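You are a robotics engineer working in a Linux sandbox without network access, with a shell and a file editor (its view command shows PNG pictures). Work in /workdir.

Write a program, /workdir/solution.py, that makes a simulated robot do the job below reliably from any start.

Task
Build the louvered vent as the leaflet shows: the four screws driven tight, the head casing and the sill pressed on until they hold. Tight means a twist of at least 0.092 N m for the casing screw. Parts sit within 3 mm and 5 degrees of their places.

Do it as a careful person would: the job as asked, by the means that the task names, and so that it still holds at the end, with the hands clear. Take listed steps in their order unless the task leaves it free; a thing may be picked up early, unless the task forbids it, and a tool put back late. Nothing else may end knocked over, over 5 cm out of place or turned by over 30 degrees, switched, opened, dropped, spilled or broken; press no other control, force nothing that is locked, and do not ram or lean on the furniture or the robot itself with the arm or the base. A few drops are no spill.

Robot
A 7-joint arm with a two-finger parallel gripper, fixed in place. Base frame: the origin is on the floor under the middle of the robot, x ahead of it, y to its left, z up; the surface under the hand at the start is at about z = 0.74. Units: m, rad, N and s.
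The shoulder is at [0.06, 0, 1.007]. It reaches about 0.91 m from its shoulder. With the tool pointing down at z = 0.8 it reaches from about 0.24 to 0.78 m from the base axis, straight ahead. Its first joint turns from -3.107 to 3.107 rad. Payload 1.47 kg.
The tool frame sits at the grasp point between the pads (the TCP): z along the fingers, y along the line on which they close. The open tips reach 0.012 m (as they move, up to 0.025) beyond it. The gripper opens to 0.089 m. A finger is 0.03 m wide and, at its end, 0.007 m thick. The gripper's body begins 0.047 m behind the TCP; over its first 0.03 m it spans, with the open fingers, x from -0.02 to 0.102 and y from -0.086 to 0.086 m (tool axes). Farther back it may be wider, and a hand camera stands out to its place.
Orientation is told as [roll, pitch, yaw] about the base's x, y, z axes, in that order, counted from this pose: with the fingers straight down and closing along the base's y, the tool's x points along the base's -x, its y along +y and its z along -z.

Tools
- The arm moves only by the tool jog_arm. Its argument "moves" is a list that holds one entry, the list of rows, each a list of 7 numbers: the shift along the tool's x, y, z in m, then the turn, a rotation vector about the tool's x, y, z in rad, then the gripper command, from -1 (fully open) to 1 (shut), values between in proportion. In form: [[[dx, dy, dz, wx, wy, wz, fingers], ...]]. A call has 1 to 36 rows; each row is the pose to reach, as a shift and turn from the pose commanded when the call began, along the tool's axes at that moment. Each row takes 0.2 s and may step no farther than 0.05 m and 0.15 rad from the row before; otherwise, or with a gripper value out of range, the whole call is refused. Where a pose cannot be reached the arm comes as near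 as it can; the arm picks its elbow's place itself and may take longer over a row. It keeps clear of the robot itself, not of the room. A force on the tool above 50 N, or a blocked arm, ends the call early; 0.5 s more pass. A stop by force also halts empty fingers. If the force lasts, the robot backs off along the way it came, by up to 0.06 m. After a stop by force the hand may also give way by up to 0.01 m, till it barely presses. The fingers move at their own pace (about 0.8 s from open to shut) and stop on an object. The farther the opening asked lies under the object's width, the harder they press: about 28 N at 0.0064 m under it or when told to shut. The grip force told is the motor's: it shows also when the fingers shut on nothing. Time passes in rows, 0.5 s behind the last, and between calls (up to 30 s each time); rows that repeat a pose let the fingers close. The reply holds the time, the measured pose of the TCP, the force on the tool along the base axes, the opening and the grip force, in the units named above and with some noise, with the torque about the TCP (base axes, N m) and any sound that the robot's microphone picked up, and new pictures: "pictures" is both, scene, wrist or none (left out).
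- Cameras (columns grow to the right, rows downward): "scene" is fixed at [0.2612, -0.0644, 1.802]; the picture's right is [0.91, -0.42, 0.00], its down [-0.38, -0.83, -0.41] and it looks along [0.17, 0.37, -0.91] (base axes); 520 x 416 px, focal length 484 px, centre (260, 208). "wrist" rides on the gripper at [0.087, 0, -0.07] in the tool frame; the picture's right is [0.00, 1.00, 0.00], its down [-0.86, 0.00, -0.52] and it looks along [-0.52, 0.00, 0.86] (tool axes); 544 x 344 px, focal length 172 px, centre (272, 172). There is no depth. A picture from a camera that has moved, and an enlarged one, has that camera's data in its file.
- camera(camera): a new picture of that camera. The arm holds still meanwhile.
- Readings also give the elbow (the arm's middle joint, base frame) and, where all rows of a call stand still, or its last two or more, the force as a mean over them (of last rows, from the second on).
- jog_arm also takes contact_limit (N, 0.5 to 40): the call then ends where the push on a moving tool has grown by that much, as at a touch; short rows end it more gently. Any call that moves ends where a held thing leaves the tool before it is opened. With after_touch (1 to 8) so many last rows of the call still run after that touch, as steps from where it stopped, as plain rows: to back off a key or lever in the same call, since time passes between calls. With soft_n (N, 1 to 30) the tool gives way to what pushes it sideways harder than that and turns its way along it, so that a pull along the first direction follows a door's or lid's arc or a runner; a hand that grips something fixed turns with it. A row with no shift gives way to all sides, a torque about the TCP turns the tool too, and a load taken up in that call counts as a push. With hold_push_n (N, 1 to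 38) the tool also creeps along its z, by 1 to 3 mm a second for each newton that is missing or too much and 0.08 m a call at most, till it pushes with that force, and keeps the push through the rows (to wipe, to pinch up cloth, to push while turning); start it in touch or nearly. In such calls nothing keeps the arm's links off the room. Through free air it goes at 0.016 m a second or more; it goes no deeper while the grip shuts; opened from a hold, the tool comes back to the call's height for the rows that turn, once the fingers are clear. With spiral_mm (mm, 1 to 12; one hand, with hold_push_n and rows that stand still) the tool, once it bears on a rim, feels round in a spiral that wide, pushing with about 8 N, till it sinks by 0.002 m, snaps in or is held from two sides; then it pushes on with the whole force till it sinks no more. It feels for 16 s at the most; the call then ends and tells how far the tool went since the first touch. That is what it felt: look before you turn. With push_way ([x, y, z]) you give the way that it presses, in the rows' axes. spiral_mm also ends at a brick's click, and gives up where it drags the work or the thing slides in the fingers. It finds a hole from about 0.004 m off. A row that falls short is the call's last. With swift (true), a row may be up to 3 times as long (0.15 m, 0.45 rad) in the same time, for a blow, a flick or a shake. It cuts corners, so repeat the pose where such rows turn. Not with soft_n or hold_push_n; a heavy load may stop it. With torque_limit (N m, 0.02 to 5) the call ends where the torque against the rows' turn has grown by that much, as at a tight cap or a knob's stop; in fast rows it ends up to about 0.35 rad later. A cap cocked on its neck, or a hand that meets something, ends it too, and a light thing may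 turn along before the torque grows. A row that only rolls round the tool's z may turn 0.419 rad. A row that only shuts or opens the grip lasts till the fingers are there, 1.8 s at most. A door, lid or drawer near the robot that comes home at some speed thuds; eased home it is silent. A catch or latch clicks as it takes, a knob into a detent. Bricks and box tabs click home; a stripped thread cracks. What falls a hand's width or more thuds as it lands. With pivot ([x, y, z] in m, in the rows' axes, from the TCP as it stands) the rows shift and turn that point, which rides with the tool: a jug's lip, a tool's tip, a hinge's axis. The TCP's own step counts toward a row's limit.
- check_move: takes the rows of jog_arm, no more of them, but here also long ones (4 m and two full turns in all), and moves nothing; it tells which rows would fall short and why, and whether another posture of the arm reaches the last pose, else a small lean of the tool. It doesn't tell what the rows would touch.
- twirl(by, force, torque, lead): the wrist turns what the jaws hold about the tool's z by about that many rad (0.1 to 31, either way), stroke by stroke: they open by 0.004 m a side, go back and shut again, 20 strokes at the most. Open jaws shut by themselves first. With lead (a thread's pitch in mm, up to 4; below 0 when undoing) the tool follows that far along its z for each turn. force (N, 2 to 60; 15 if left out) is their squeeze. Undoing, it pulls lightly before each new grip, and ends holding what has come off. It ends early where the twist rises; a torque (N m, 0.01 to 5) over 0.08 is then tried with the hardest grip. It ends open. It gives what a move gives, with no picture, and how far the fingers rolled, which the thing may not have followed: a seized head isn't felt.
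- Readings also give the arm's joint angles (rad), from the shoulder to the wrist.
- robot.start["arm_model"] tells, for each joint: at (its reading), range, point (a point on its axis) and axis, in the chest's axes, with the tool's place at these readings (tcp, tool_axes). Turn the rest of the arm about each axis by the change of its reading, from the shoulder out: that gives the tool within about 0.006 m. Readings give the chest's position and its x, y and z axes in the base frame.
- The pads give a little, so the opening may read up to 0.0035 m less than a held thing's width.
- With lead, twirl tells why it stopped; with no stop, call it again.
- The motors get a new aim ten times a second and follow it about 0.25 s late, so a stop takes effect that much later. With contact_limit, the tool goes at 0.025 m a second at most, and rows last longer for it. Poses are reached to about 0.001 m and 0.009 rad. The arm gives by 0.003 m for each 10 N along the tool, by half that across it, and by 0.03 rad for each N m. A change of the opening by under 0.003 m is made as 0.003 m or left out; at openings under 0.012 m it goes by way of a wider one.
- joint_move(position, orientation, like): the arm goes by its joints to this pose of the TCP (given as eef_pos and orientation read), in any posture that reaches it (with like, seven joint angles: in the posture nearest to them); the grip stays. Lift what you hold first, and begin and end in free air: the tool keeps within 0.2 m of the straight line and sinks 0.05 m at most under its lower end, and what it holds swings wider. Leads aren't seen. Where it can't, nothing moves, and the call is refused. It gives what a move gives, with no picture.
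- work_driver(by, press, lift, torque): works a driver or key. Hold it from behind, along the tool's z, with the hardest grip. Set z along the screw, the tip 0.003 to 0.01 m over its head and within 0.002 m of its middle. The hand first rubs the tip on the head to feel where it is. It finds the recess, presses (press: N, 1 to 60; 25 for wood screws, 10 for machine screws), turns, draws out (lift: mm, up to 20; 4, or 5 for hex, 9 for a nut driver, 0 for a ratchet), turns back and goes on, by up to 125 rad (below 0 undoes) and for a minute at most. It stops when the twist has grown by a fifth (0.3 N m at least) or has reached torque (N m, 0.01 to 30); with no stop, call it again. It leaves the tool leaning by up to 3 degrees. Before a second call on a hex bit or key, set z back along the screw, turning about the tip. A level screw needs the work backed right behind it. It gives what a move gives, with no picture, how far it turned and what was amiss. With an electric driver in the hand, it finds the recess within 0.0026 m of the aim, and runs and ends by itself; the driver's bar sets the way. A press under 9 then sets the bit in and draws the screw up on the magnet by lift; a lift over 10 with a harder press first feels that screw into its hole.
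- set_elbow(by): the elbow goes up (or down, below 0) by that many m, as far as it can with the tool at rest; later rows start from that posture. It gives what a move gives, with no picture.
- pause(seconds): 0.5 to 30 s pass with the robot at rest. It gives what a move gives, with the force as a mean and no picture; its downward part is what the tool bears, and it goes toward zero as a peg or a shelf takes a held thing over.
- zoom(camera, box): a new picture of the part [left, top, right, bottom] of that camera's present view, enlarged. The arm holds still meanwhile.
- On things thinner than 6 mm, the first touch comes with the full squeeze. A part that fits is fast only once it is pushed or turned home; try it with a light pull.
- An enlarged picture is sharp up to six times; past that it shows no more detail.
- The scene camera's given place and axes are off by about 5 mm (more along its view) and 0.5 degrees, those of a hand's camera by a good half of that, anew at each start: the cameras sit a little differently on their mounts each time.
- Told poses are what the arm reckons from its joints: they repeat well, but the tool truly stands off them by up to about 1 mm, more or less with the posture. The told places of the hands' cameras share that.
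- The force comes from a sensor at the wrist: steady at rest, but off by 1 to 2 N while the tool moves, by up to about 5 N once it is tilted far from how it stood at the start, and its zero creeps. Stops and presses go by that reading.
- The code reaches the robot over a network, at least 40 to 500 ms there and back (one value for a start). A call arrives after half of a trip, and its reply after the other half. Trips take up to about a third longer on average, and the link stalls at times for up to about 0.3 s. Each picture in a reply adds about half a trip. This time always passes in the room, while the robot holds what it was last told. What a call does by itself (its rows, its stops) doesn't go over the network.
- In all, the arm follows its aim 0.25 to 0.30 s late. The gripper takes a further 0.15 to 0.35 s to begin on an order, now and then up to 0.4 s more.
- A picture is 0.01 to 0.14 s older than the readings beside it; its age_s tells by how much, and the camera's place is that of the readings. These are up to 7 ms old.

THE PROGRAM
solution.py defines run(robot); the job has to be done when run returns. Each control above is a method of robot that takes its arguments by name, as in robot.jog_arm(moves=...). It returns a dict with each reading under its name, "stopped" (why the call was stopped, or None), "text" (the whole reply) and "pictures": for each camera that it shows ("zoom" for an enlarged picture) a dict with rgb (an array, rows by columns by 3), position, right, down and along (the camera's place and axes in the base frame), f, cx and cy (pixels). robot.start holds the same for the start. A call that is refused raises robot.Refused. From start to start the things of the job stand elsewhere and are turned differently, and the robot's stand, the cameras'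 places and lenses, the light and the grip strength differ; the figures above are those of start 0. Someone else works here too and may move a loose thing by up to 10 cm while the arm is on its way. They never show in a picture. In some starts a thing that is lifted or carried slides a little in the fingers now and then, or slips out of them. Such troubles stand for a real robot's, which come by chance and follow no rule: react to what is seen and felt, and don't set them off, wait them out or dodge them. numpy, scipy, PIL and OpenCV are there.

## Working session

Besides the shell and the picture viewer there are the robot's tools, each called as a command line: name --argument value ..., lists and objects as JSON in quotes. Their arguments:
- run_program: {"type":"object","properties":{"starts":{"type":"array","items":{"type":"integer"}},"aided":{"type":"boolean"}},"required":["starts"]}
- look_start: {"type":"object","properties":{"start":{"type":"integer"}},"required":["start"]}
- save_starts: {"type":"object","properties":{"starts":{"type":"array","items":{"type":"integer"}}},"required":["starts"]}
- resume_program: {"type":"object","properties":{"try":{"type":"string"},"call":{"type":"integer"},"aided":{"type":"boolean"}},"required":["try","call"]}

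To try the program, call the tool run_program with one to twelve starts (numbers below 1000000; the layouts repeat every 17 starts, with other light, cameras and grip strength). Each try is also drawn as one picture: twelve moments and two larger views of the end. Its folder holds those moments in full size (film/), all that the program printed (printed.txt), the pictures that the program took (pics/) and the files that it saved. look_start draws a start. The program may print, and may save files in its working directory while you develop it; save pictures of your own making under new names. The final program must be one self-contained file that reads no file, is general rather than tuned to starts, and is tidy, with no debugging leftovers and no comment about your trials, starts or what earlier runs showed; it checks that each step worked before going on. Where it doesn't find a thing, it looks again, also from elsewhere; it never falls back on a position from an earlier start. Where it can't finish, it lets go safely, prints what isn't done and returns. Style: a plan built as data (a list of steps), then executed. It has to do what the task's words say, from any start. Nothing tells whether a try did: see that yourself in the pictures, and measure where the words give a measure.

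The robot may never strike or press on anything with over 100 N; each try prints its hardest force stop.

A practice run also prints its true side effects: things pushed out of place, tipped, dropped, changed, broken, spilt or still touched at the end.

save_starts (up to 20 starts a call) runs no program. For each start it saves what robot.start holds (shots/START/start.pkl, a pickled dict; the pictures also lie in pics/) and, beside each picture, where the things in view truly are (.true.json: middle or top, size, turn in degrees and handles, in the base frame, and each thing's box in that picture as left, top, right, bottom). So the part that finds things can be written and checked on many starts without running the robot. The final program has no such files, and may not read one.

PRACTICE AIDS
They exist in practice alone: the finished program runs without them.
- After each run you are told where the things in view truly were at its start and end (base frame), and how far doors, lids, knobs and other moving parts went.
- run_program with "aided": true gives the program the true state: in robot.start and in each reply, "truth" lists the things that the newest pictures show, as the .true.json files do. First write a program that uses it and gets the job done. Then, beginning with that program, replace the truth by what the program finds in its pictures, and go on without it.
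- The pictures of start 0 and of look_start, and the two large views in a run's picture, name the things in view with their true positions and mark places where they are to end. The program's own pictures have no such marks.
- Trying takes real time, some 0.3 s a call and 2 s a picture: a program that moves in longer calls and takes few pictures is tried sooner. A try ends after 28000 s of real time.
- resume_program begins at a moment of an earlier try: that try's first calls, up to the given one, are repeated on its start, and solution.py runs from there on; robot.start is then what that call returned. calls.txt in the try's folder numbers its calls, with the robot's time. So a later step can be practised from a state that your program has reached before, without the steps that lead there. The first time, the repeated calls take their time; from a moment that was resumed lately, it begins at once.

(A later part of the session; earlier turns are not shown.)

```bash
cd /workdir/dev; sed -n 730,1030p p5_job.py; cat x_r.py; cat x_t.py
```

```text
    def sweep_screw(self, pose):
        """Push a screw to where it has more room, if possible toward the front of the frame."""
        def merit(option):
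            start, shift = option
            worth = self.untried(start) and self.room_to_lie(pose + shift)
            for share in np.linspace(0, 1, 7):
                if worth > 0:
                    worth = min(worth, self.merit(start + share * shift, MM, ["table"], 6 * MM))
            return worth

        start, shift = self.choose(self.sweeps(pose), "take or shift the screw", merit)
        note("   SWEEP", self.frame.R.T @ shift * 1000, self.frame.R.T @ start.z, merit((start, shift)))
        self.tried.append(start)
        self.arm.set_gap(0)
        self.travel(start + 0.015 * Z)
        self.feel(start - 3 * MM * Z, 2, 2 * MM)
        self.arm.move(self.arm.aim + MM * Z)
        self.feel(self.arm.aim + shift, 5)
        self.leads[SCREW].insert(0, self.on_table(self.arm.tool @ (finger_reach(0) * Z) + 0.02 * unit(shift)))
        self.rise(0.03)

    def insert_screw(self, screw):
        """Lower the held screw into a hole, feeling round for it, and let go."""
        hole = self.holes[screw]

        def tool_for(upright):
            return upright @ (self.hold @ SCREW_TIP).inv()

        def merit(upright):
            tool = tool_for(upright)
            return min(self.merit(pose, 0.02, ["frame"]) for pose in (tool, tool + 0.025 * Z, tool - 0.04 * tool.z))

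        options = [(abs(swing) / 10, Pose(hole, axes_from(heading(self.arm.model.outward(hole) + swing), -Z)))
                   for swing in np.arange(-6, 6) * np.pi / 6]
        upright = self.choose(options, "stand the screw", merit)
        self.travel(tool_for(upright) + 0.025 * Z)
        grid = sorted(product(range(-3, 4), range(-1, 2)), key=lambda cell: np.hypot(cell[0], 1.7 * cell[1]))
        for along, across in grid:
            goal = tool_for(upright) + 1.2 * MM * (along * upright.z + across * upright.y)
            self.glide(goal + 4 * MM * Z)
            if self.feel(goal - 7 * MM * Z, 2.5, MM) < 3 * MM:
                self.heads[screw] = hole
                self.let_go(0.02)
                self.arm.move(self.arm.aim - 0.04 * self.arm.aim.z)
                return self.room.put(f"screw {screw}", Pose(hole), (-5, 5, -5, 5, 0, 16))
            self.glide(self.arm.aim + (goal.p[2] + 4 * MM - self.arm.aim.p[2]) * Z)
        self.rise(0.03)
        raise Trouble("the screw does not go into its hole")

    def stand_screw(self, screw):
        if screw not in self.heads:
            if self.part is not SCREW:
                self.take_screw()
            self.insert_screw(screw)
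        hole = self.holes[screw]
        top = hole + SCREW_STANDS * Z
        for swing, slant, least in ((0, 0, 0.6), (1, 0.15, 0.5), (-1, 0.15, 0.4)):
            self.look_down(top, 0.2, self.arm.model.outward(top) + swing, slant)
            head, share = self.eye.look(top).fit(STANDING_HEAD, Pose(hole), (2 * MM, 2 * MM, 0, 0, 0, 0), 2 * MM)
            if share > least:
                self.heads[screw] = head.p
                return
        del self.heads[screw]
        self.room.drop(f"screw {screw}")
        self.lose(SCREW, hole)
        raise Trouble("the screw does not stand in its hole")

    def take_driver(self):
        self.find_driver()
        options = []
        for side, skew, (lean, height, back) in product(range(4), (0, 5, -5, 10, -10, 15, -15), DRIVER_GRIPS):
            yaw = self.driver.yaw + (90 * side + skew) * DEG
            grip = Pose(self.driver @ (height * MM * Z) + back * MM * heading(yaw), grasp(Z, yaw, lean * DEG, 0).R)
            options.append((abs(skew) / 20 + abs(lean + 30) / 60, grip))
        grip = self.choose(options, "take the driver", lambda grip: self.untried(grip) and min(
            self.merit(grip + rise * Z, 0.07, ["driver"]) for rise in (0, 0.09)))
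        self.arm.set_gap(0.07)
        self.travel(grip - 0.08 * grip.z)
        pose, share = self.eye.look(self.driver @ DRIVER.corners).fit(DRIVER, self.driver, STANDING, 4 * MM)
        if share < 0.5 or np.linalg.norm(pose @ DRIVER.middle - self.driver @ DRIVER.middle) > 7 * MM:
            self.tried.append(grip)
            raise Trouble("the driver is no longer seen where it was")
        hold = grip.inv() @ Pose(self.driver.p, axes_from(Z, grip.x))
        if self.feel(grip) > 4 * MM or not self.shut_on(DRIVER, hold, 45 * MM, 7 * MM):
            self.glide(grip - 0.08 * grip.z)
            raise Trouble("the fingers missed the driver")
        self.driver_yaw = (grip @ hold).yaw
        self.room.drop("driver")
        self.glide(self.arm.aim + 0.09 * Z, step=0.01)

    def hover_driver(self, points, yaws, skip):
        """Bring the held driver upright over the first of some points. Gives its pose with the tip at that point."""
        def merit(yaw):
            goals = [Pose.flat(*point, yaw) @ self.hold.inv() for point in points]
            worth = min(self.merit(goal, skip=skip) for goal in goals)
            return worth * self.nearness(goals[0]) if worth > 0 else worth

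        pose = Pose.flat(*points[0], self.choose(yaws, "bring the driver there", merit))
        self.travel(pose @ self.hold.inv() + 0.045 * Z)
        return pose

    def measure_bit(self, pose):
        """Learn where the bit's tip is: its height by a light touch on a casing, the rest from a picture."""
        self.gauge(pose)
        for rise in (0.014, 0.008):
            self.rise(rise)
            driver = self.arm.tool @ self.hold
            tip, score = self.eye.look(driver.p, 0.025).point(BIT_SIDE, driver.p, 0.035, 0.008)
            note("   BIT", score, driver.local(tip) * 1000, self.hold.inv().p * 1000)
            if score > 0.5:
                pivot = driver @ (self.hold.inv().p * Z)
                self.hold = self.arm.tool.inv() @ Pose(tip, axes_from(pivot - tip, driver.x))
                return

    def run_driver(self):
        """Press the driver down, which runs it, till its clutch clicks or it sinks no more. Tells which."""
        self.arm.sounds.clear()
        still = 0
        for push in (8, 10, 10, 10, 10, 12, 12, 12):
            height = self.arm.tool.p[2]
            self.arm.bear_down(push, 9)
            self.check_hold()
            still = still + 1 if height - self.arm.tool.p[2] < 0.5 * MM else 0
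            if self.arm.heard("click") or still == 3:
                break
        return self.arm.heard("click")

    def free_bit(self, unloaded, untwisted):
        """Draw the bit out of a screw. It binds there, and would lift the frame, until push and twist are off it."""
        slack = 0.03
        for _ in range(30):
            push, twist = self.arm.force[2] - unloaded, self.arm.moment[2] - untwisted
            tip = Pose(self.arm.aim @ self.hold.p)
            note("   FREE", push, twist * 100)
            if abs(push) > 2.5:
                self.arm.move(self.arm.aim + np.clip(push / 2.2, -2, 5) * MM * Z)
            elif abs(twist) > slack:
                back = np.copysign(min(0.004 + abs(twist) / 20, 0.025), twist)
                self.arm.move(tip @ Pose(R=turn(Z * back)) @ tip.inv() @ self.arm.aim)
                slack += 0.003
            else:
                stopped = self.arm.move(self.arm.aim + 0.012 * Z, step=2 * MM, contact_limit=3 + max(push, 0))
                if not stopped and self.arm.force[2] > unloaded - 3:
                    self.arm.ease_off(0.015)
                    return self.check_hold()
                slack = 0
        raise Trouble("the bit sticks in the screw")

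    def drive_screw(self, screw):
        if self.part is not DRIVER:
            self.take_driver()
        head = self.heads[screw]
        beside = head - np.sign(SCREW_HOLES[screw, 0]) * (0.045 + 0.005 * self.tries) * self.frame.x
        yaws = [(abs(np.sin(swing)) / 8, self.frame.yaw + swing) for swing in np.arange(24) * np.pi / 12]
        pose = self.hover_driver([beside, head], yaws, ["frame", f"screw {screw}"])
        self.measure_bit(pose)
        for offset in ring(2.2 * MM, 4 if self.tries else 0):
            goal = Pose(head + offset, pose.R) @ self.hold.inv()
            self.glide(goal + (SCREW_STANDS + 8 * MM) * Z)
            unloaded, untwisted = self.arm.force[2], self.arm.moment[2]
            touch = self.feel(goal + 4 * MM * Z, 3, 2.5 * MM) + 4 * MM
            note("drive", offset, touch)
            if touch > 6 * MM or self.tries > 1:
                tight = self.run_driver()
                self.free_bit(unloaded, untwisted)
                if tight:
                    return self.room.drop(f"screw {screw}")
            self.glide(goal + (SCREW_STANDS + 8 * MM) * Z)
        raise Trouble("the screw is not tight")

    def return_driver(self):
        """Feel the held driver into its stand, and see that it stands there."""
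        mouth = self.on_table(self.driver.p) + STAND_HEIGHT * Z
        if self.part is DRIVER:
            yaws = [(abs(swing), self.driver_yaw + swing) for swing in np.arange(-2, 3) * 6 * DEG]
            goal = self.hover_driver([mouth], yaws, ["stand"]) @ self.hold.inv()
            for offset in ring((2.5 + 2.5 * (self.tries % 3)) * MM, 6 + 4 * (self.tries % 3)):
                self.glide(goal + offset + 0.03 * Z)
                if self.feel(goal + offset - (STAND_HEIGHT - DRIVER_FOOT + 3 * MM) * Z, 3) < 0.04:
                    break
                self.glide(goal + offset + 0.03 * Z)
            else:
                raise Trouble("the driver does not go into its stand")
            self.let_go(0.07)
            self.arm.move(self.arm.aim - 0.08 * self.arm.aim.z)
            self.room.put("driver", self.driver, DRIVER_BOX)
        else:
            self.find_driver()

    # ---- the sill and the head casing

    def fit_end(self, part, u, yaws):
        """Set the sill or the head casing on its pegs, at a place along the frame, and press it home."""
        places = [self.frame @ Pose.flat(u * MM, 0, FRAME_HEIGHT, yaw * DEG) for yaw in yaws]
        if part.name not in self.room.things:
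            if self.part is not part:
                self.take_bar(part, places)
            self.seat(places)
            self.room.put(part.name, places[0], part.box)
        top = self.frame @ (np.copysign(END_PEGS, u), 0, FRAME_HEIGHT + part.height)
        options = [(abs(swing) / 10, grasp(top, self.frame.yaw + np.pi / 2 + swing, 0, 0))
                   for swing in np.arange(-3, 4) * np.pi / 6]
        goal = self.choose(options, f"press the {part.name}", lambda pose: self.merit(pose, MM, ["frame", part.name]))
        self.arm.set_gap(0)
        self.travel(goal + 0.01 * Z)
        height = self.feel(goal - 8 * MM * Z, step=2 * MM) - 8 * MM
        seated = -3 * MM < height < 4 * MM
        for push in (24, 28, 32, 36) if seated else ():
            self.arm.bear_down(push, 4)
            if self.arm.heard("snap"):
                break
        note("press", height * 1000, self.arm.heard("snap"), self.arm.tool.p[2] - goal.p[2])
        self.arm.ease_off(0.04)
        if not seated or not self.arm.heard("snap") and self.tries % 2:
            self.room.drop(part.name)
            self.lose(part, top)
            raise Trouble(f"the {part.name} is not on its pegs")
        if not self.arm.heard("snap"):
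            raise Trouble(f"the {part.name} did not snap home")

    def stand_clear(self):
        self.look_down(self.frame.p, 0.42)

    def put_back(self):
        """Put whatever the hand holds back where it came from."""
        if self.part is DRIVER:
            self.return_driver()
        elif self.part:
            pose, self.ground = self.source
            self.lose(self.part, pose.p)
            self.lay_down(pose, self.grip_gap + 8 * MM)

    def recover(self):
        """Ease off whatever the hand touches. A part that has failed three times is put back, to be taken anew."""
        try:
            self.arm.move(self.arm.aim + 0.02 * Z, contact_limit=10)
            self.check_hold()
            if self.tries % 3 == 2 and self.part is not SLAT:
                self.put_back()
        except (Trouble, self.arm.robot.Refused) as trouble:
            print(trouble)

    def give_up(self):
        """End with an empty hand that touches nothing."""
        with suppress(Trouble, self.arm.robot.Refused):
            self.put_back()
        with suppress(Trouble, self.arm.robot.Refused):
            if self.part:
                self.feel(self.arm.aim - (self.arm.aim.p[2] - self.table) * Z, 3)
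                self.let_go(self.grip_gap + 0.012)
            self.rise(0.05)


TRIES = 8
PLAN = [
    ("find the frame", Job.find_frame),
    ("find the drivers", Job.find_driver),
    ("measure the frame", Job.calibrate),
    ("find the slats", Job.find_rack),
    *[(f"slat {slat}", Job.fit_slat) for slat in (1, 2)],
    ("measure the frame again", Job.relocate_frame),
    *[(f"slat {slat}", Job.fit_slat) for slat in range(3, 10)],
    ("measure the frame once more", Job.relocate_frame),
    ("far side casing", Job.fit_casing, 74),
    ("check the far side casing", Job.check_casing, 74),
    ("near side casing", Job.fit_casing, -74),
    ("check the near side casing", Job.check_casing, -74),
    *[(f"stand screw {screw + 1}", Job.stand_screw, screw) for screw in range(4)],
    *[(f"drive screw {screw + 1}", Job.drive_screw, screw) for screw in range(4)],
    ("put the driver back", Job.return_driver),
    ("sill", Job.fit_end, SILL, -156, (90, -90)),
    ("head casing", Job.fit_end, HEAD, 165.2, (-90,)),
    ("stand clear", Job.stand_clear),
]


def carry_out(job, step):
    """Do one step of the plan, trying again where it fails. Tells whether it was done."""
    what, action, *arguments = step
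    job.tried.clear()
    for job.tries in range(TRIES):
        job.ground = None
        try:
            action(job, *arguments)
            return True
        except (Trouble, job.arm.robot.Refused) as trouble:
            print(f"{what}: {trouble}")
            job.recover()
    return False


def run(robot):
    job = Job(robot)
    for index, step in enumerate(PLAN):
        if not carry_out(job, step):
            job.give_up()
            print("Not done:", ", ".join(what for what, *_ in PLAN[index:]))
            return
    print("The vent is built.")
def roll(s,part,pose,way,d,push,end,n):
    corners=pose@part.corners; middle=pose@part.middle
    edge=s.on_table(middle+((corners-middle)@way).max()*way)
    arm=(corners[:,2].max()-s.table)*Z-d*MM*way
    path=[edge+turn(np.cross(Z,way)*a*DEG)@arm+7*MM*way for a in np.linspace(0,end,n)]
    yaw=s.choose([(0,pose.yaw),(0,pose.yaw+np.pi)],'roll',lambda yaw:s.merit(grasp(path[0],yaw,0,0),MM,['table','litter']))
    poses=[grasp(p,yaw,0,0) for p in path]
    s.arm.set_gap(0)
    s.travel(poses[0]+0.02*Z)
    short=s.feel(poses[0]-5*MM*Z,2,2*MM)-5*MM
    s.arm.follow([p+short*Z for p in poses[1:]],hold_push_n=push)
    r=(round(short*1000,1),s.arm.force,round((s.arm.tool.p-poses[-1].p)[2]*1000,1))
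    s.arm.move(s.arm.aim+0.012*way+0.004*Z)
    s.arm.ease_off(0.04)
    return r
def fe(s,part,u,yaws):
    places=[s.frame@Pose.flat(u*MM,0,FRAME_HEIGHT,y*DEG) for y in yaws]
    s.take_bar(part,places)
    pose=s.frame@Pose.flat(0,-0.19,0,0); s.room.drop('litter'); s.ground=None
    pose=max([pose@flip for flip in s.part.flips[:2]],key=lambda p:s.merit(p@s.hold.inv(),skip=['table']))
    s.lay_down(pose,part.width+0.012); spot=pose.p; last=None
    for var in VARS+[None]:
        s.arm.set_gap(0.085); s.look_down(spot,0.3); view=s.eye.look(spot,0.15)
        t=[t for t in Proxy.truth if 'sill' in t['name']][0]
        note('RESULT',last,'->',t['tilt'],uv(np.array(t['centre'])).round())
        if var is None: break
        flat=view.search(part.faces,spot,0.15,3*MM)[0][1]; flat=view.fit(part,flat,FLAT,9*MM)[0]
        pose=part.restings(flat,s.table)[2*int(round(t['tilt']/90))]; spot=s.on_table(pose@part.middle)
        way=heading(pose.yaw+np.pi/2); way=way*np.sign(way@(s.frame@(0,-0.19,0)-spot))
        last=(var,t['tilt'],uv(spot).round()[:2],roll(s,part,pose,way,*var))
    raise SystemExit
VARS=[(9,3,55,20)]*4+[(13,4,55,20)]*4+[(6,4,50,20)]*4+[(9,4,55,8)]*4
PLAN=[(p[0],fe,*p[2:]) if p[0]=='sill' else p for p in PLAN]
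# deliberate toppling for practice
_tv=Worker.travel
def tv(s,goal):
    f=TOPPLE.get(STATE['what'])
    if s.part and f is not None:
        del TOPPLE[STATE['what']]
        u,v,n,yaw=f; part=s.part
        pose=s.frame@Pose.flat(u*MM,v*MM,0,yaw*DEG)
        s.room.drop('litter'); s.ground=None
        pose=max([pose@flip for flip in s.part.flips[:2]],key=lambda p:s.merit(p@s.hold.inv(),skip=['table']))
        s.lay_down(pose,part.width+0.012)
        for k in range(n):
            if k: pose=s.find_astray(part,s.astray[part],('x',),[]); pose=pose@part.flips[2] if k==1 else pose
            note('TOPPLE',s.roll_bar(part,pose))
        s.room.put('litter', Pose(TABLE * Z), (-2000, 2000, -2000, 2000, -500, LITTER))
        s.lose(part,s.astray[part]); raise Trouble('toppled on purpose')
    _tv(s,goal)
Worker.travel=tv
_sv=Worker.survey
def sv(s,part,*a):
    r=_sv(s,part,*a); note('TRUE',[(uv(np.array(t['centre'])).round(),t['yaw'],t['tilt']) for t in Proxy.truth or [] if part.name in t['name']], r and np.round(s.frame.R.T@r.z,1)); return r
Worker.survey=sv
```

```bash
cd /workdir/dev; cat p4_room.py
```

```text
# ---------------------------------------------------------------- the hand in the room

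TABLE = 0.74
LITTER = 31
SLIDE = 22 * MM
RISES = (0, 0.075, 0.1, 0.125, 0.15, 0.18, 0.21, 0.25, 0.3, 0.36, 0.44)
FLAT = (20 * MM, 20 * MM, 0, 0, 0, 0.3)
ANYHOW = (3 * MM, 3 * MM, 3 * MM, 0.1, 0.1, 0.1)
STANDING = (5 * MM, 5 * MM, MM, 0.02, 0.02, 0.2)


class Ground:
    """What lies on the table round a point, from a picture taken above it.

    known: the corners of convex things that are left out of it.
    """

    SPAN = 0.16

    def __init__(self, view, middle, known=()):
        self.middle, self.eye = middle + 3 * MM * Z, view.camera.p
        table = view.flatten(view.likeness("table"), self.middle, self.SPAN, MM)[0]
        free = np.uint8(cv2.medianBlur(table, 3) > 0.2)
        self.table = cv2.morphologyEx(free, cv2.MORPH_OPEN, np.ones((5, 5), np.uint8))
        for corners in known:
            hull = cv2.convexHull(np.int32(self._cells(self._shadows(corners)[0]) + 0.5))
            cv2.fillConvexPoly(free, hull, 1)
            cv2.polylines(free, [hull], True, 1, thickness=4)
        self.open = cv2.distanceTransform(cv2.medianBlur(free, 9), cv2.DIST_L2, 5) * MM
        if self.table.any():
            cv2.fillConvexPoly(self.table, cv2.convexHull(cv2.findNonZero(self.table)), 1)
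            free |= 1 - cv2.erode(self.table, np.ones((5, 5), np.uint8))
        self.distance = cv2.distanceTransform(free, cv2.DIST_L2, 5) * MM

    def _shadows(self, points):
        """Where on the table some points show in the picture, and how much enlarged."""
        scale = (self.eye[2] - self.middle[2]) / np.maximum(self.eye[2] - points[:, 2], MM)
        return self.eye + (points - self.eye) * scale[:, None], scale

    def _cells(self, points):
        return (points - self.middle)[:, :2] / MM + int(self.SPAN / MM)

    def bears(self, points):
        return View.sample(self.table, self._cells(points)[None]).all()

    def shows_empty(self, points, radii):
        """Which spheres the camera has seen through, down to the table or to a known thing."""
        shadows, scale = self._shadows(points)
        return View.sample(self.open, self._cells(shadows)[None])[0] > (radii + 3 * MM) * scale

    def clearance(self, points, radii):
        beside = View.sample(self.distance, self._cells(points)[None])[0]
        above = np.maximum(0, points[:, 2] - self.middle[2] + (3 - LITTER) * MM)
        return (np.hypot(beside, above) - radii).min()


class Room:
    """The table and the things on it, as boxes: x, y and z limits (mm) in the axes of a pose."""

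    def __init__(self):
        self.things = {}
        self.put("robot", Pose(), (-100, 110, -100, 100, 0, 1080))
        for name, top in (("table", 0), ("litter", LITTER), ("unseen", 270)):
            self.put(name, Pose(TABLE * Z), (-2000, 2000, -2000, 2000, -500, top))

    def put(self, name, pose, *boxes):
        low, high = np.reshape(boxes, (-1, 1, 3, 2)).transpose(3, 0, 1, 2) * MM
        self.things[name] = (pose, (low + high) / 2, (high - low) / 2)

    def drop(self, name):
        self.things.pop(name, None)

    @contextmanager
    def having(self, name, pose, *boxes):
        """Count a thing in for a while."""
        self.put(name, pose, *boxes)
        try:
            yield
        finally:
            self.drop(name)

    def low_boxes(self):
        """The corners of each box that stands less than a hand high on the table."""
        signs = np.array([(x, y, z) for x in (-1, 1) for y in (-1, 1) for z in (-1, 1)])
        boxes = [pose @ (middle + signs * half) for pose, middles, halves in self.things.values()
                 for middle, half in zip(middles, halves)]
        return [corners for corners in boxes if np.abs(corners[:, 2] - TABLE).max() < 0.1]

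    def depths(self, view, names):
        """For each pixel of a view, the depth of the nearest of the things whose names begin in some ways."""
        depth = np.full(view.depth.shape, 9.0, np.float32)
        rays = view.ray(np.dstack(np.indices(depth.shape)[::-1]))
        for name, (pose, middles, halves) in self.things.items():
            if name.startswith(names) and not name.startswith(("litter", "robot", "leaflet")):
                slopes = np.float32(1 / (rays @ pose.R + 1e-9)).transpose(2, 0, 1).copy()
                for middle, half in zip(np.float32(middles - pose.local(view.camera.p)), np.float32(halves)):
                    reach, spread = middle[0, :, None, None] * slopes, half[0, :, None, None] * np.abs(slopes)
                    near, far = (reach - spread).max(0), (reach + spread).min(0)
                    depth = np.where((0 < near) & (near < far), np.minimum(depth, near), depth)
        return depth

    def distances(self, points, skip=(), only=""):
        """How far some points are from the things. skip and only hold beginnings of their names."""
        least = np.full(len(points), np.inf)
        for name, (pose, middles, halves) in self.things.items():
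            if name.startswith(only) and not name.startswith(tuple(skip)):
                out = np.abs(pose.local(points) - middles) - halves
                apart = np.linalg.norm(np.maximum(out, 0), axis=-1) + np.minimum(out.max(-1), 0)
                least = np.minimum(least, apart.min(0))
        return least

    def clearance(self, points, radii=0, skip=(), only=""):
        return (self.distances(np.atleast_2d(points), skip, only) - radii).min()


def best_of(options, merit):
    """From (cost, option) pairs, the option with the most merit for its cost; None if none has any."""
    best, most = None, -np.inf
    for cost, option in sorted(options, key=lambda pair: pair[0]):
        if 1 - cost <= most:
            break
        worth = merit(option)
        if worth > 0 and worth - cost > most:
            best, most = option, worth - cost
    return best


def round_about(middle, offsets):
    """Offsets (mm) at which to try a fit, the nearest to a middle first."""
    return sorted(offsets, key=lambda offset: np.linalg.norm(np.subtract(offset, middle)))


def ring(radius, count):
    """No offset, and then some level ones round it."""
    return [np.zeros(3), *(radius * heading(2 * np.pi * k / count) for k in range(count))]


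class Worker:
    """Moves, looks, takes and lets go.

    hold is the pose of the held part in the tool's axes; source is its pose and its ground when it was taken.
    leads are the places at which parts were seen, and astray the place at which each was last lost.
    """

    def __init__(self, robot):
        self.arm = Arm(robot)
        self.eye = Eye(self.arm)
        self.room = Room()
        self.table = TABLE
        self.leads = defaultdict(list)
        self.part = self.hold = self.source = self.grip_gap = self.ground = None
        self.astray, self.tried = {}, []

    def on_table(self, point):
        return np.r_[point[:2], self.table]

    def _spheres(self, pose, q, gap):
        """The hand, the held part, and the outer forearm wherever the arm may choose to put its elbow."""
        _, shoulder, _, elbow, _, wrist, _ = self.arm.model.forward(q)[1]
        elbows = [wrist + turn(unit(wrist - shoulder) * swing) @ (elbow - wrist) for swing in (-0.6, 0, 0.6)]
        hand, forearm = hand_spheres(gap), np.vstack([np.linspace(wrist, end, 7)[:5] for end in elbows])
        forearm = forearm[np.linalg.norm((forearm - shoulder)[:, :2], axis=1) > 0.2]
        load = self.hold @ self.part.bulk if self.part else np.empty((0, 3))
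        return (np.r_[pose @ hand[:, :3], forearm, pose @ load],
                np.r_[hand[:, 3], np.full(len(forearm), 0.06), np.zeros(len(load))])

    def room_for(self, points, radii, skip=()):
        """The room that some spheres leave to the known things, and to the small ones on the table."""
        if self.ground is None or "litter" in skip:
            return self.room.clearance(points, radii, skip), np.inf
        unseen = ~self.ground.shows_empty(points, radii)
        things = min(self.room.clearance(points, radii, ["litter", "leaflet", *skip]),
                     self.room.clearance(points, np.where(unseen, radii, -1), only="leaflet"))
        return things, self.ground.clearance(points, radii)

    def clearance(self, pose, q=None):
        q = self.arm.model.posture(pose) if q is None else q
        return -1.0 if q is None else min(self.room_for(*self._spheres(pose, q, self.arm.gap)))

    def merit(self, pose, gap=None, skip=(), margin=0.01):
        """1 for a pose that is easy to reach and well clear of things, 0 or less for one that won't do."""
        q = self.arm.model.posture(pose) if pose.z[2] < -0.3 else None
        ease = self.arm.model.ease(q)
        if ease <= 0:
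            return -1.0
        things, litter = self.room_for(*self._spheres(pose, q, gap or self.arm.gap), skip)
        return min(1.0, ease / 0.35, things / margin, litter / (3 * MM))

    def nearness(self, goal, start=None):
        """1 if the joints need not turn on the way to a pose, and the less the more they do."""
        q = self.arm.q if start is None else self.arm.model.posture(start)
        return np.exp(-np.abs(self.arm.model.posture(goal) - q).sum() / 20)

    def choose(self, options, what, merit=None):
        choice = best_of(options, merit or self.merit)
        if choice is None:
            raise Trouble(f"no way to {what}")
        return choice

    def untried(self, grip):
        """Whether a grip is unlike those that have failed in this step."""
        return not any(np.all(np.less(grip.gap_to(tried), (0.012, 0.3))) for tried in self.tried)

    def glide(self, *poses, **options):
        try:
            self.arm.glide(poses, **options)
        finally:
            self.check_hold()

    def travel(self, goal):
        """Go to a pose through free air. An empty hand stops on the way if the arm's posture has drifted."""
        way = self._way_to(goal)
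        if self.part:
            return self.glide(*way, goal)
        self.glide(*way)
        for _ in range(5):
            postures = self.arm.unwinding()
            if not len(postures):
                break
            if min(self.clearance(self.arm.model.forward(q)[0], q) for q in postures) > 0.025:
                self.arm.unwind()
                break
            higher = self.arm.raised(self.arm.aim, self.arm.aim.p[2] + 0.06)
            if min(self.merit(higher), self.merit(higher.toward(self.arm.aim, 0.5))) <= 0:
                break
            self.glide(higher)
        if max(self.arm.aim.gap_to(goal)) > 2 * MM:
            self.glide(*self._way_to(goal), goal)

    def _way_to(self, goal):
        """A safe way to a place above a pose: a direct one, else by way of a place high up before the robot."""
        start, model = self.arm.aim, self.arm.model
        if self.clearance(goal) < 0:
            raise Trouble("there is no room for the hand")
        for margin in (SLIDE if self.part else 15 * MM, 8 * MM):
            way = self._direct_way(start, goal, margin)
            if way:
                return way
            hub = self.on_table(model.shoulder) + 0.42 * heading(model.outward((start.p + goal.p) / 2)) + 0.36 * Z
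            for stop in (Pose(hub, start.R), Pose(hub, goal.R), Pose(hub, start.toward(goal, 0.5).R)):
                if self.merit(stop) > 0.3:
                    legs = self._direct_way(start, stop, margin), self._direct_way(stop, goal, margin)
                    if all(legs):
                        return [*legs[0], stop, *legs[1]]
        raise Trouble("no free way for the arm")

    def _direct_way(self, start, goal, margin):
        """The lowest way from above one pose to above another that keeps a margin, or None."""
        ends = self.clearance(start), self.clearance(goal)
        need = np.clip(min(ends) - 2 * MM, 3 * MM, margin)
        for level, rise in product((True, False) if self.part else (False,), RISES):
            for way in self.arm.routes(start, goal, self.table + rise, level):
                legs = (start.toward(way[0], 0.5), goal.toward(way[-1], 0.5))
                if (all(self.clearance(pose) >= need for pose in way)
                        and all(self.clearance(leg) > min(need, end - MM) for leg, end in zip(legs, ends))):
                    return way
        return None

    def look_down(self, target, distance, yaw=None, slant=0.0):
        """Bring the camera over a target, as near as can be to the way asked."""
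        yaw = self.arm.model.outward(target) if yaw is None else yaw
        options = [(abs(swing) / 3 + abs(tip) + 2 * more, self.eye.aimed(target, yaw + swing, slant + tip, distance + more))
                   for swing in (0, 0.4, -0.4, 0.8, -0.8, 1.4, -1.4) for tip in (0, 0.15, -0.15, 0.3, 0.5)
                   for more in (0, 0.06, 0.12)]
        self.travel(self.choose(options, "look there"))

    def feel(self, goal, limit=4, step=0.045):
        """Move till the hand meets something. Tells how far short of the goal it ended."""
        way = unit(goal.p - self.arm.aim.p)
        self.arm.move(goal, step=step, contact_limit=limit)
        self.check_hold()
        return (goal.p - self.arm.tool.p) @ way

    def shut_on(self, part, hold, width, leeway):
        """Shut the fingers, and tell whether they hold something of about a width."""
        before = self.arm.gap
        if abs(self.arm.set_gap(0) - width) < leeway:
            self.part, self.hold, self.grip_gap = part, hold, self.arm.gap
            self.source = self.arm.tool @ hold, self.ground
            return True
        note("   closed to", self.arm.gap * 1000)
        self.arm.set_gap(before)
        return False

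    def check_hold(self):
        if self.part and self.arm.gap < min(0.4 * self.grip_gap, self.grip_gap - 2 * MM):
            lost, self.part = self.part, None
            self.lose(lost, self.arm.tool @ self.hold @ lost.middle)
            raise Trouble(f"the {lost.name} slipped out of the fingers")

    def lose(self, part, point):
        self.astray[part] = self.on_table(point)
        self.leads[part].insert(0, self.astray[part])

    def note_ground(self, view, spot, part, pose):
        """Note what lies on the table round a spot, beside a part and the known things."""
        self.ground = Ground(view, spot, self.room.low_boxes() + [pose @ corners for _, corners in part.pieces])

    def decoys(self, points, alike):
        """Which points lie in known things that look like a part, or where the leaflet may show a picture of it."""
        printed = (self.room.things["leaflet"][0].local(points)[:, 1] > 0) & (points[:, 2] > self.table + 0.02)
        return printed | (self.room.distances(points, only=alike) < MM)

    def survey(self, part, spot, alike, guesses):
        """Look at a spot from four sides for a part that lies anyhow. Gives its pose, or None."""
        outward, views = self.arm.model.outward(spot), []
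        self.ground = None
        self.arm.set_gap(0.085)
        for swing, slant in ((0, 35), (80, 35), (-80, 35), (0, 0)):
            self.look_down(spot + 0.03 * Z, 0.3, outward + swing * DEG, slant * DEG)
            views.append(self.eye.look(spot + 0.03 * Z, 0.085 + part.half[0]))
        lookout = Lookout(views, part, self.room, alike)
        pose, score = lookout.find(spot, 0.15, lambda points: self.decoys(points, alike), guesses)
        ways = part.restings(pose, self.table) if part is not SLAT and (pose @ part.middle)[2] < self.table + 0.022 else []
        fits = [fit_outline(views, part, way, ANYHOW, 4 * MM) for way in (pose, *ways)]
        pose, share = max(fits, key=lambda fit: fit[1] + 0.04 * fit[0].z[2])
        note("   FITS", [f"{fit[1]:.2f} {fit[0].z[2]:.1f}" for fit in fits])
        note("   SURVEY", part.name, score, share, self.frame.local(pose @ part.middle) * 1000, self.frame.R.T @ pose.R)
        LOG.append(dict(kind="fallen", n=Proxy.n, part=part.name, pose=PP(pose), spot=spot, state=flat_state(self)))
        if score < 0.25:
            return None
        self.note_ground(views[-1], spot, part, pose)
        return pose

    def find_astray(self, part, where, alike, guesses):
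        """The pose of a part that was dropped. If it is not where it fell, the places round about are searched."""
        for offset in ring(0.18, 6):
            spot = where + offset
            for _ in range(3):
                pose = self.survey(part, spot, alike, guesses)
                if pose is None:
                    break
                spot, before = self.on_table(pose @ part.middle), spot
                if np.linalg.norm(spot - before) < 0.075:
                    self.astray[part] = spot
                    return pose
        raise Trouble(f"the {part.name} was not found again")

    def room_to_take(self, grip, gap):
        """The merit of a grip that the hand reaches along its fingers."""
        worth = 1.0
        for back in (0, 0.015, 0.04):
            if worth > 0:
                worth = min(worth, self.merit(grip - back * grip.z, gap, margin=1.5 * MM))
        return worth

    def draw_out(self, unloaded):
        """Lift the held part clear of what it lies among: first along its own plane, then up. A snag is not forced."""
        start, hand = self.arm.aim, hand_spheres(self.arm.gap)
        pose = start @ self.hold
        points = np.r_[pose @ self.part.grid(7 * MM), start @ hand[:, :3]]
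        radii = np.r_[np.zeros(len(points) - len(hand)), hand[:, 3]]
        ways = [pose.R @ unit(way) for way in product((-1, 0, 1), [0], (-1, 0, 1)) if any(way)]

        def rubbing(shift):
            steps = np.r_[np.linspace(0, shift, 2 + int(np.linalg.norm(shift) / 0.006)), shift + np.outer(np.arange(1, 13) * 5 * MM, Z)]
            apart = self.room.distances((points + steps[:, None]).reshape(-1, 3), ["litter", "leaflet"])
            return np.maximum(0, radii - apart.reshape(len(steps), -1)).sum() + np.linalg.norm(shift) / 2

        shifts = [3 * MM * Z] + [far * way for way in ways if way[2] > -0.2 for far in (0.02, 0.045, 0.075, 0.11)]
        for shift in sorted(shifts, key=rubbing)[:4]:
            note("   draw out", self.frame.R.T @ shift * 1000, rubbing(shift), self.arm.force - unloaded)
            for goal in (start + shift, start + shift + 0.075 * Z):
                strain = max(0, (self.arm.force - unloaded) @ unit(goal.p - self.arm.aim.p))
                if self.feel(goal, 3 + strain) > 3 * MM:
                    break
            else:
                return
            self.feel(start + 0.1 * MM * Z)
        self.let_go(self.grip_gap + 9 * MM)
        self.glide(start - 0.04 * start.z)
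        raise Trouble("the part is caught where it lies")

    def gauge(self, place):
        """Touch the held part down at a pose where it will rest, to learn how far it has slid in the fingers."""
        goal = place @ self.hold.inv()
        self.glide(goal + SLIDE * Z)
        slid = self.feel(goal - 4 * MM * Z, 3, 3 * MM) - 4 * MM
        self.hold = (goal + slid * Z).inv() @ place
        self.rise(4 * MM)

    def lay_down(self, pose, gap):
        """Lower the held part toward a pose till it touches, let go, and draw the fingers back."""
        goal = pose @ self.hold.inv()
        self.travel(goal + min(SLIDE, self.part.height) * Z)
        self.feel(goal - 3 * MM * Z, 2.5, 2 * MM)
        self.let_go(gap)
        self.glide(self.arm.aim + 0.01 * Z - 0.035 * self.arm.aim.z)

    def drag(self, part, pose, normal, shifts, freedom):
        """Slide a part with the fingertips on its upper face, to where it has more freedom.

        shifts: (cost, point of the touch, shift) to choose from.
        """
        body, down = pose @ part.grid(6 * MM), -unit(normal + Z)
        least = np.minimum(self.room_for(body, 0), 0) - 2 * MM

        def merit(option):
            touch, shift = option
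            if any(np.any(self.room_for(body + share * shift, 0) < least) for share in np.linspace(0.2, 1, 5)):
                return -1.0
            worth = min(self.merit(touch + share * shift, MM, margin=2 * MM) for share in (0, 0.5, 1))
            return worth > 0 and worth * freedom(shift)

        options = []
        for (cost, point, shift), turned in product(shifts, np.arange(4) * np.pi / 2):
            touch = Pose(point - (finger_reach(0) + 3 * MM) * down, axes_from(down, heading(pose.yaw + turned)))
            options.append((cost + np.linalg.norm(shift) + 0.05 * abs(np.sin(turned)), (touch, shift)))
        touch, shift = self.choose(options, f"take or shift the {part.name}", merit)
        note("   DRAG", self.frame.R.T @ shift * 1000, merit((touch, shift)))
        self.arm.set_gap(0)
        with self.room.having("stray", pose, part.box):
            self.travel(touch - 0.03 * touch.z)
        self.feel(touch + 8 * MM * touch.z, 2, 3 * MM)
        self.arm.move(self.arm.aim + shift, step=4 * MM, hold_push_n=4, push_way=(touch.R.T @ -normal).tolist())
        self.arm.ease_off(0.04)
        self.astray[part] = self.on_table(pose @ part.middle + shift)

    def let_go(self, gap):
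        self.part = None
        self.arm.set_gap(gap)

    def rise(self, height):
        self.glide(self.arm.aim + height * Z)
```

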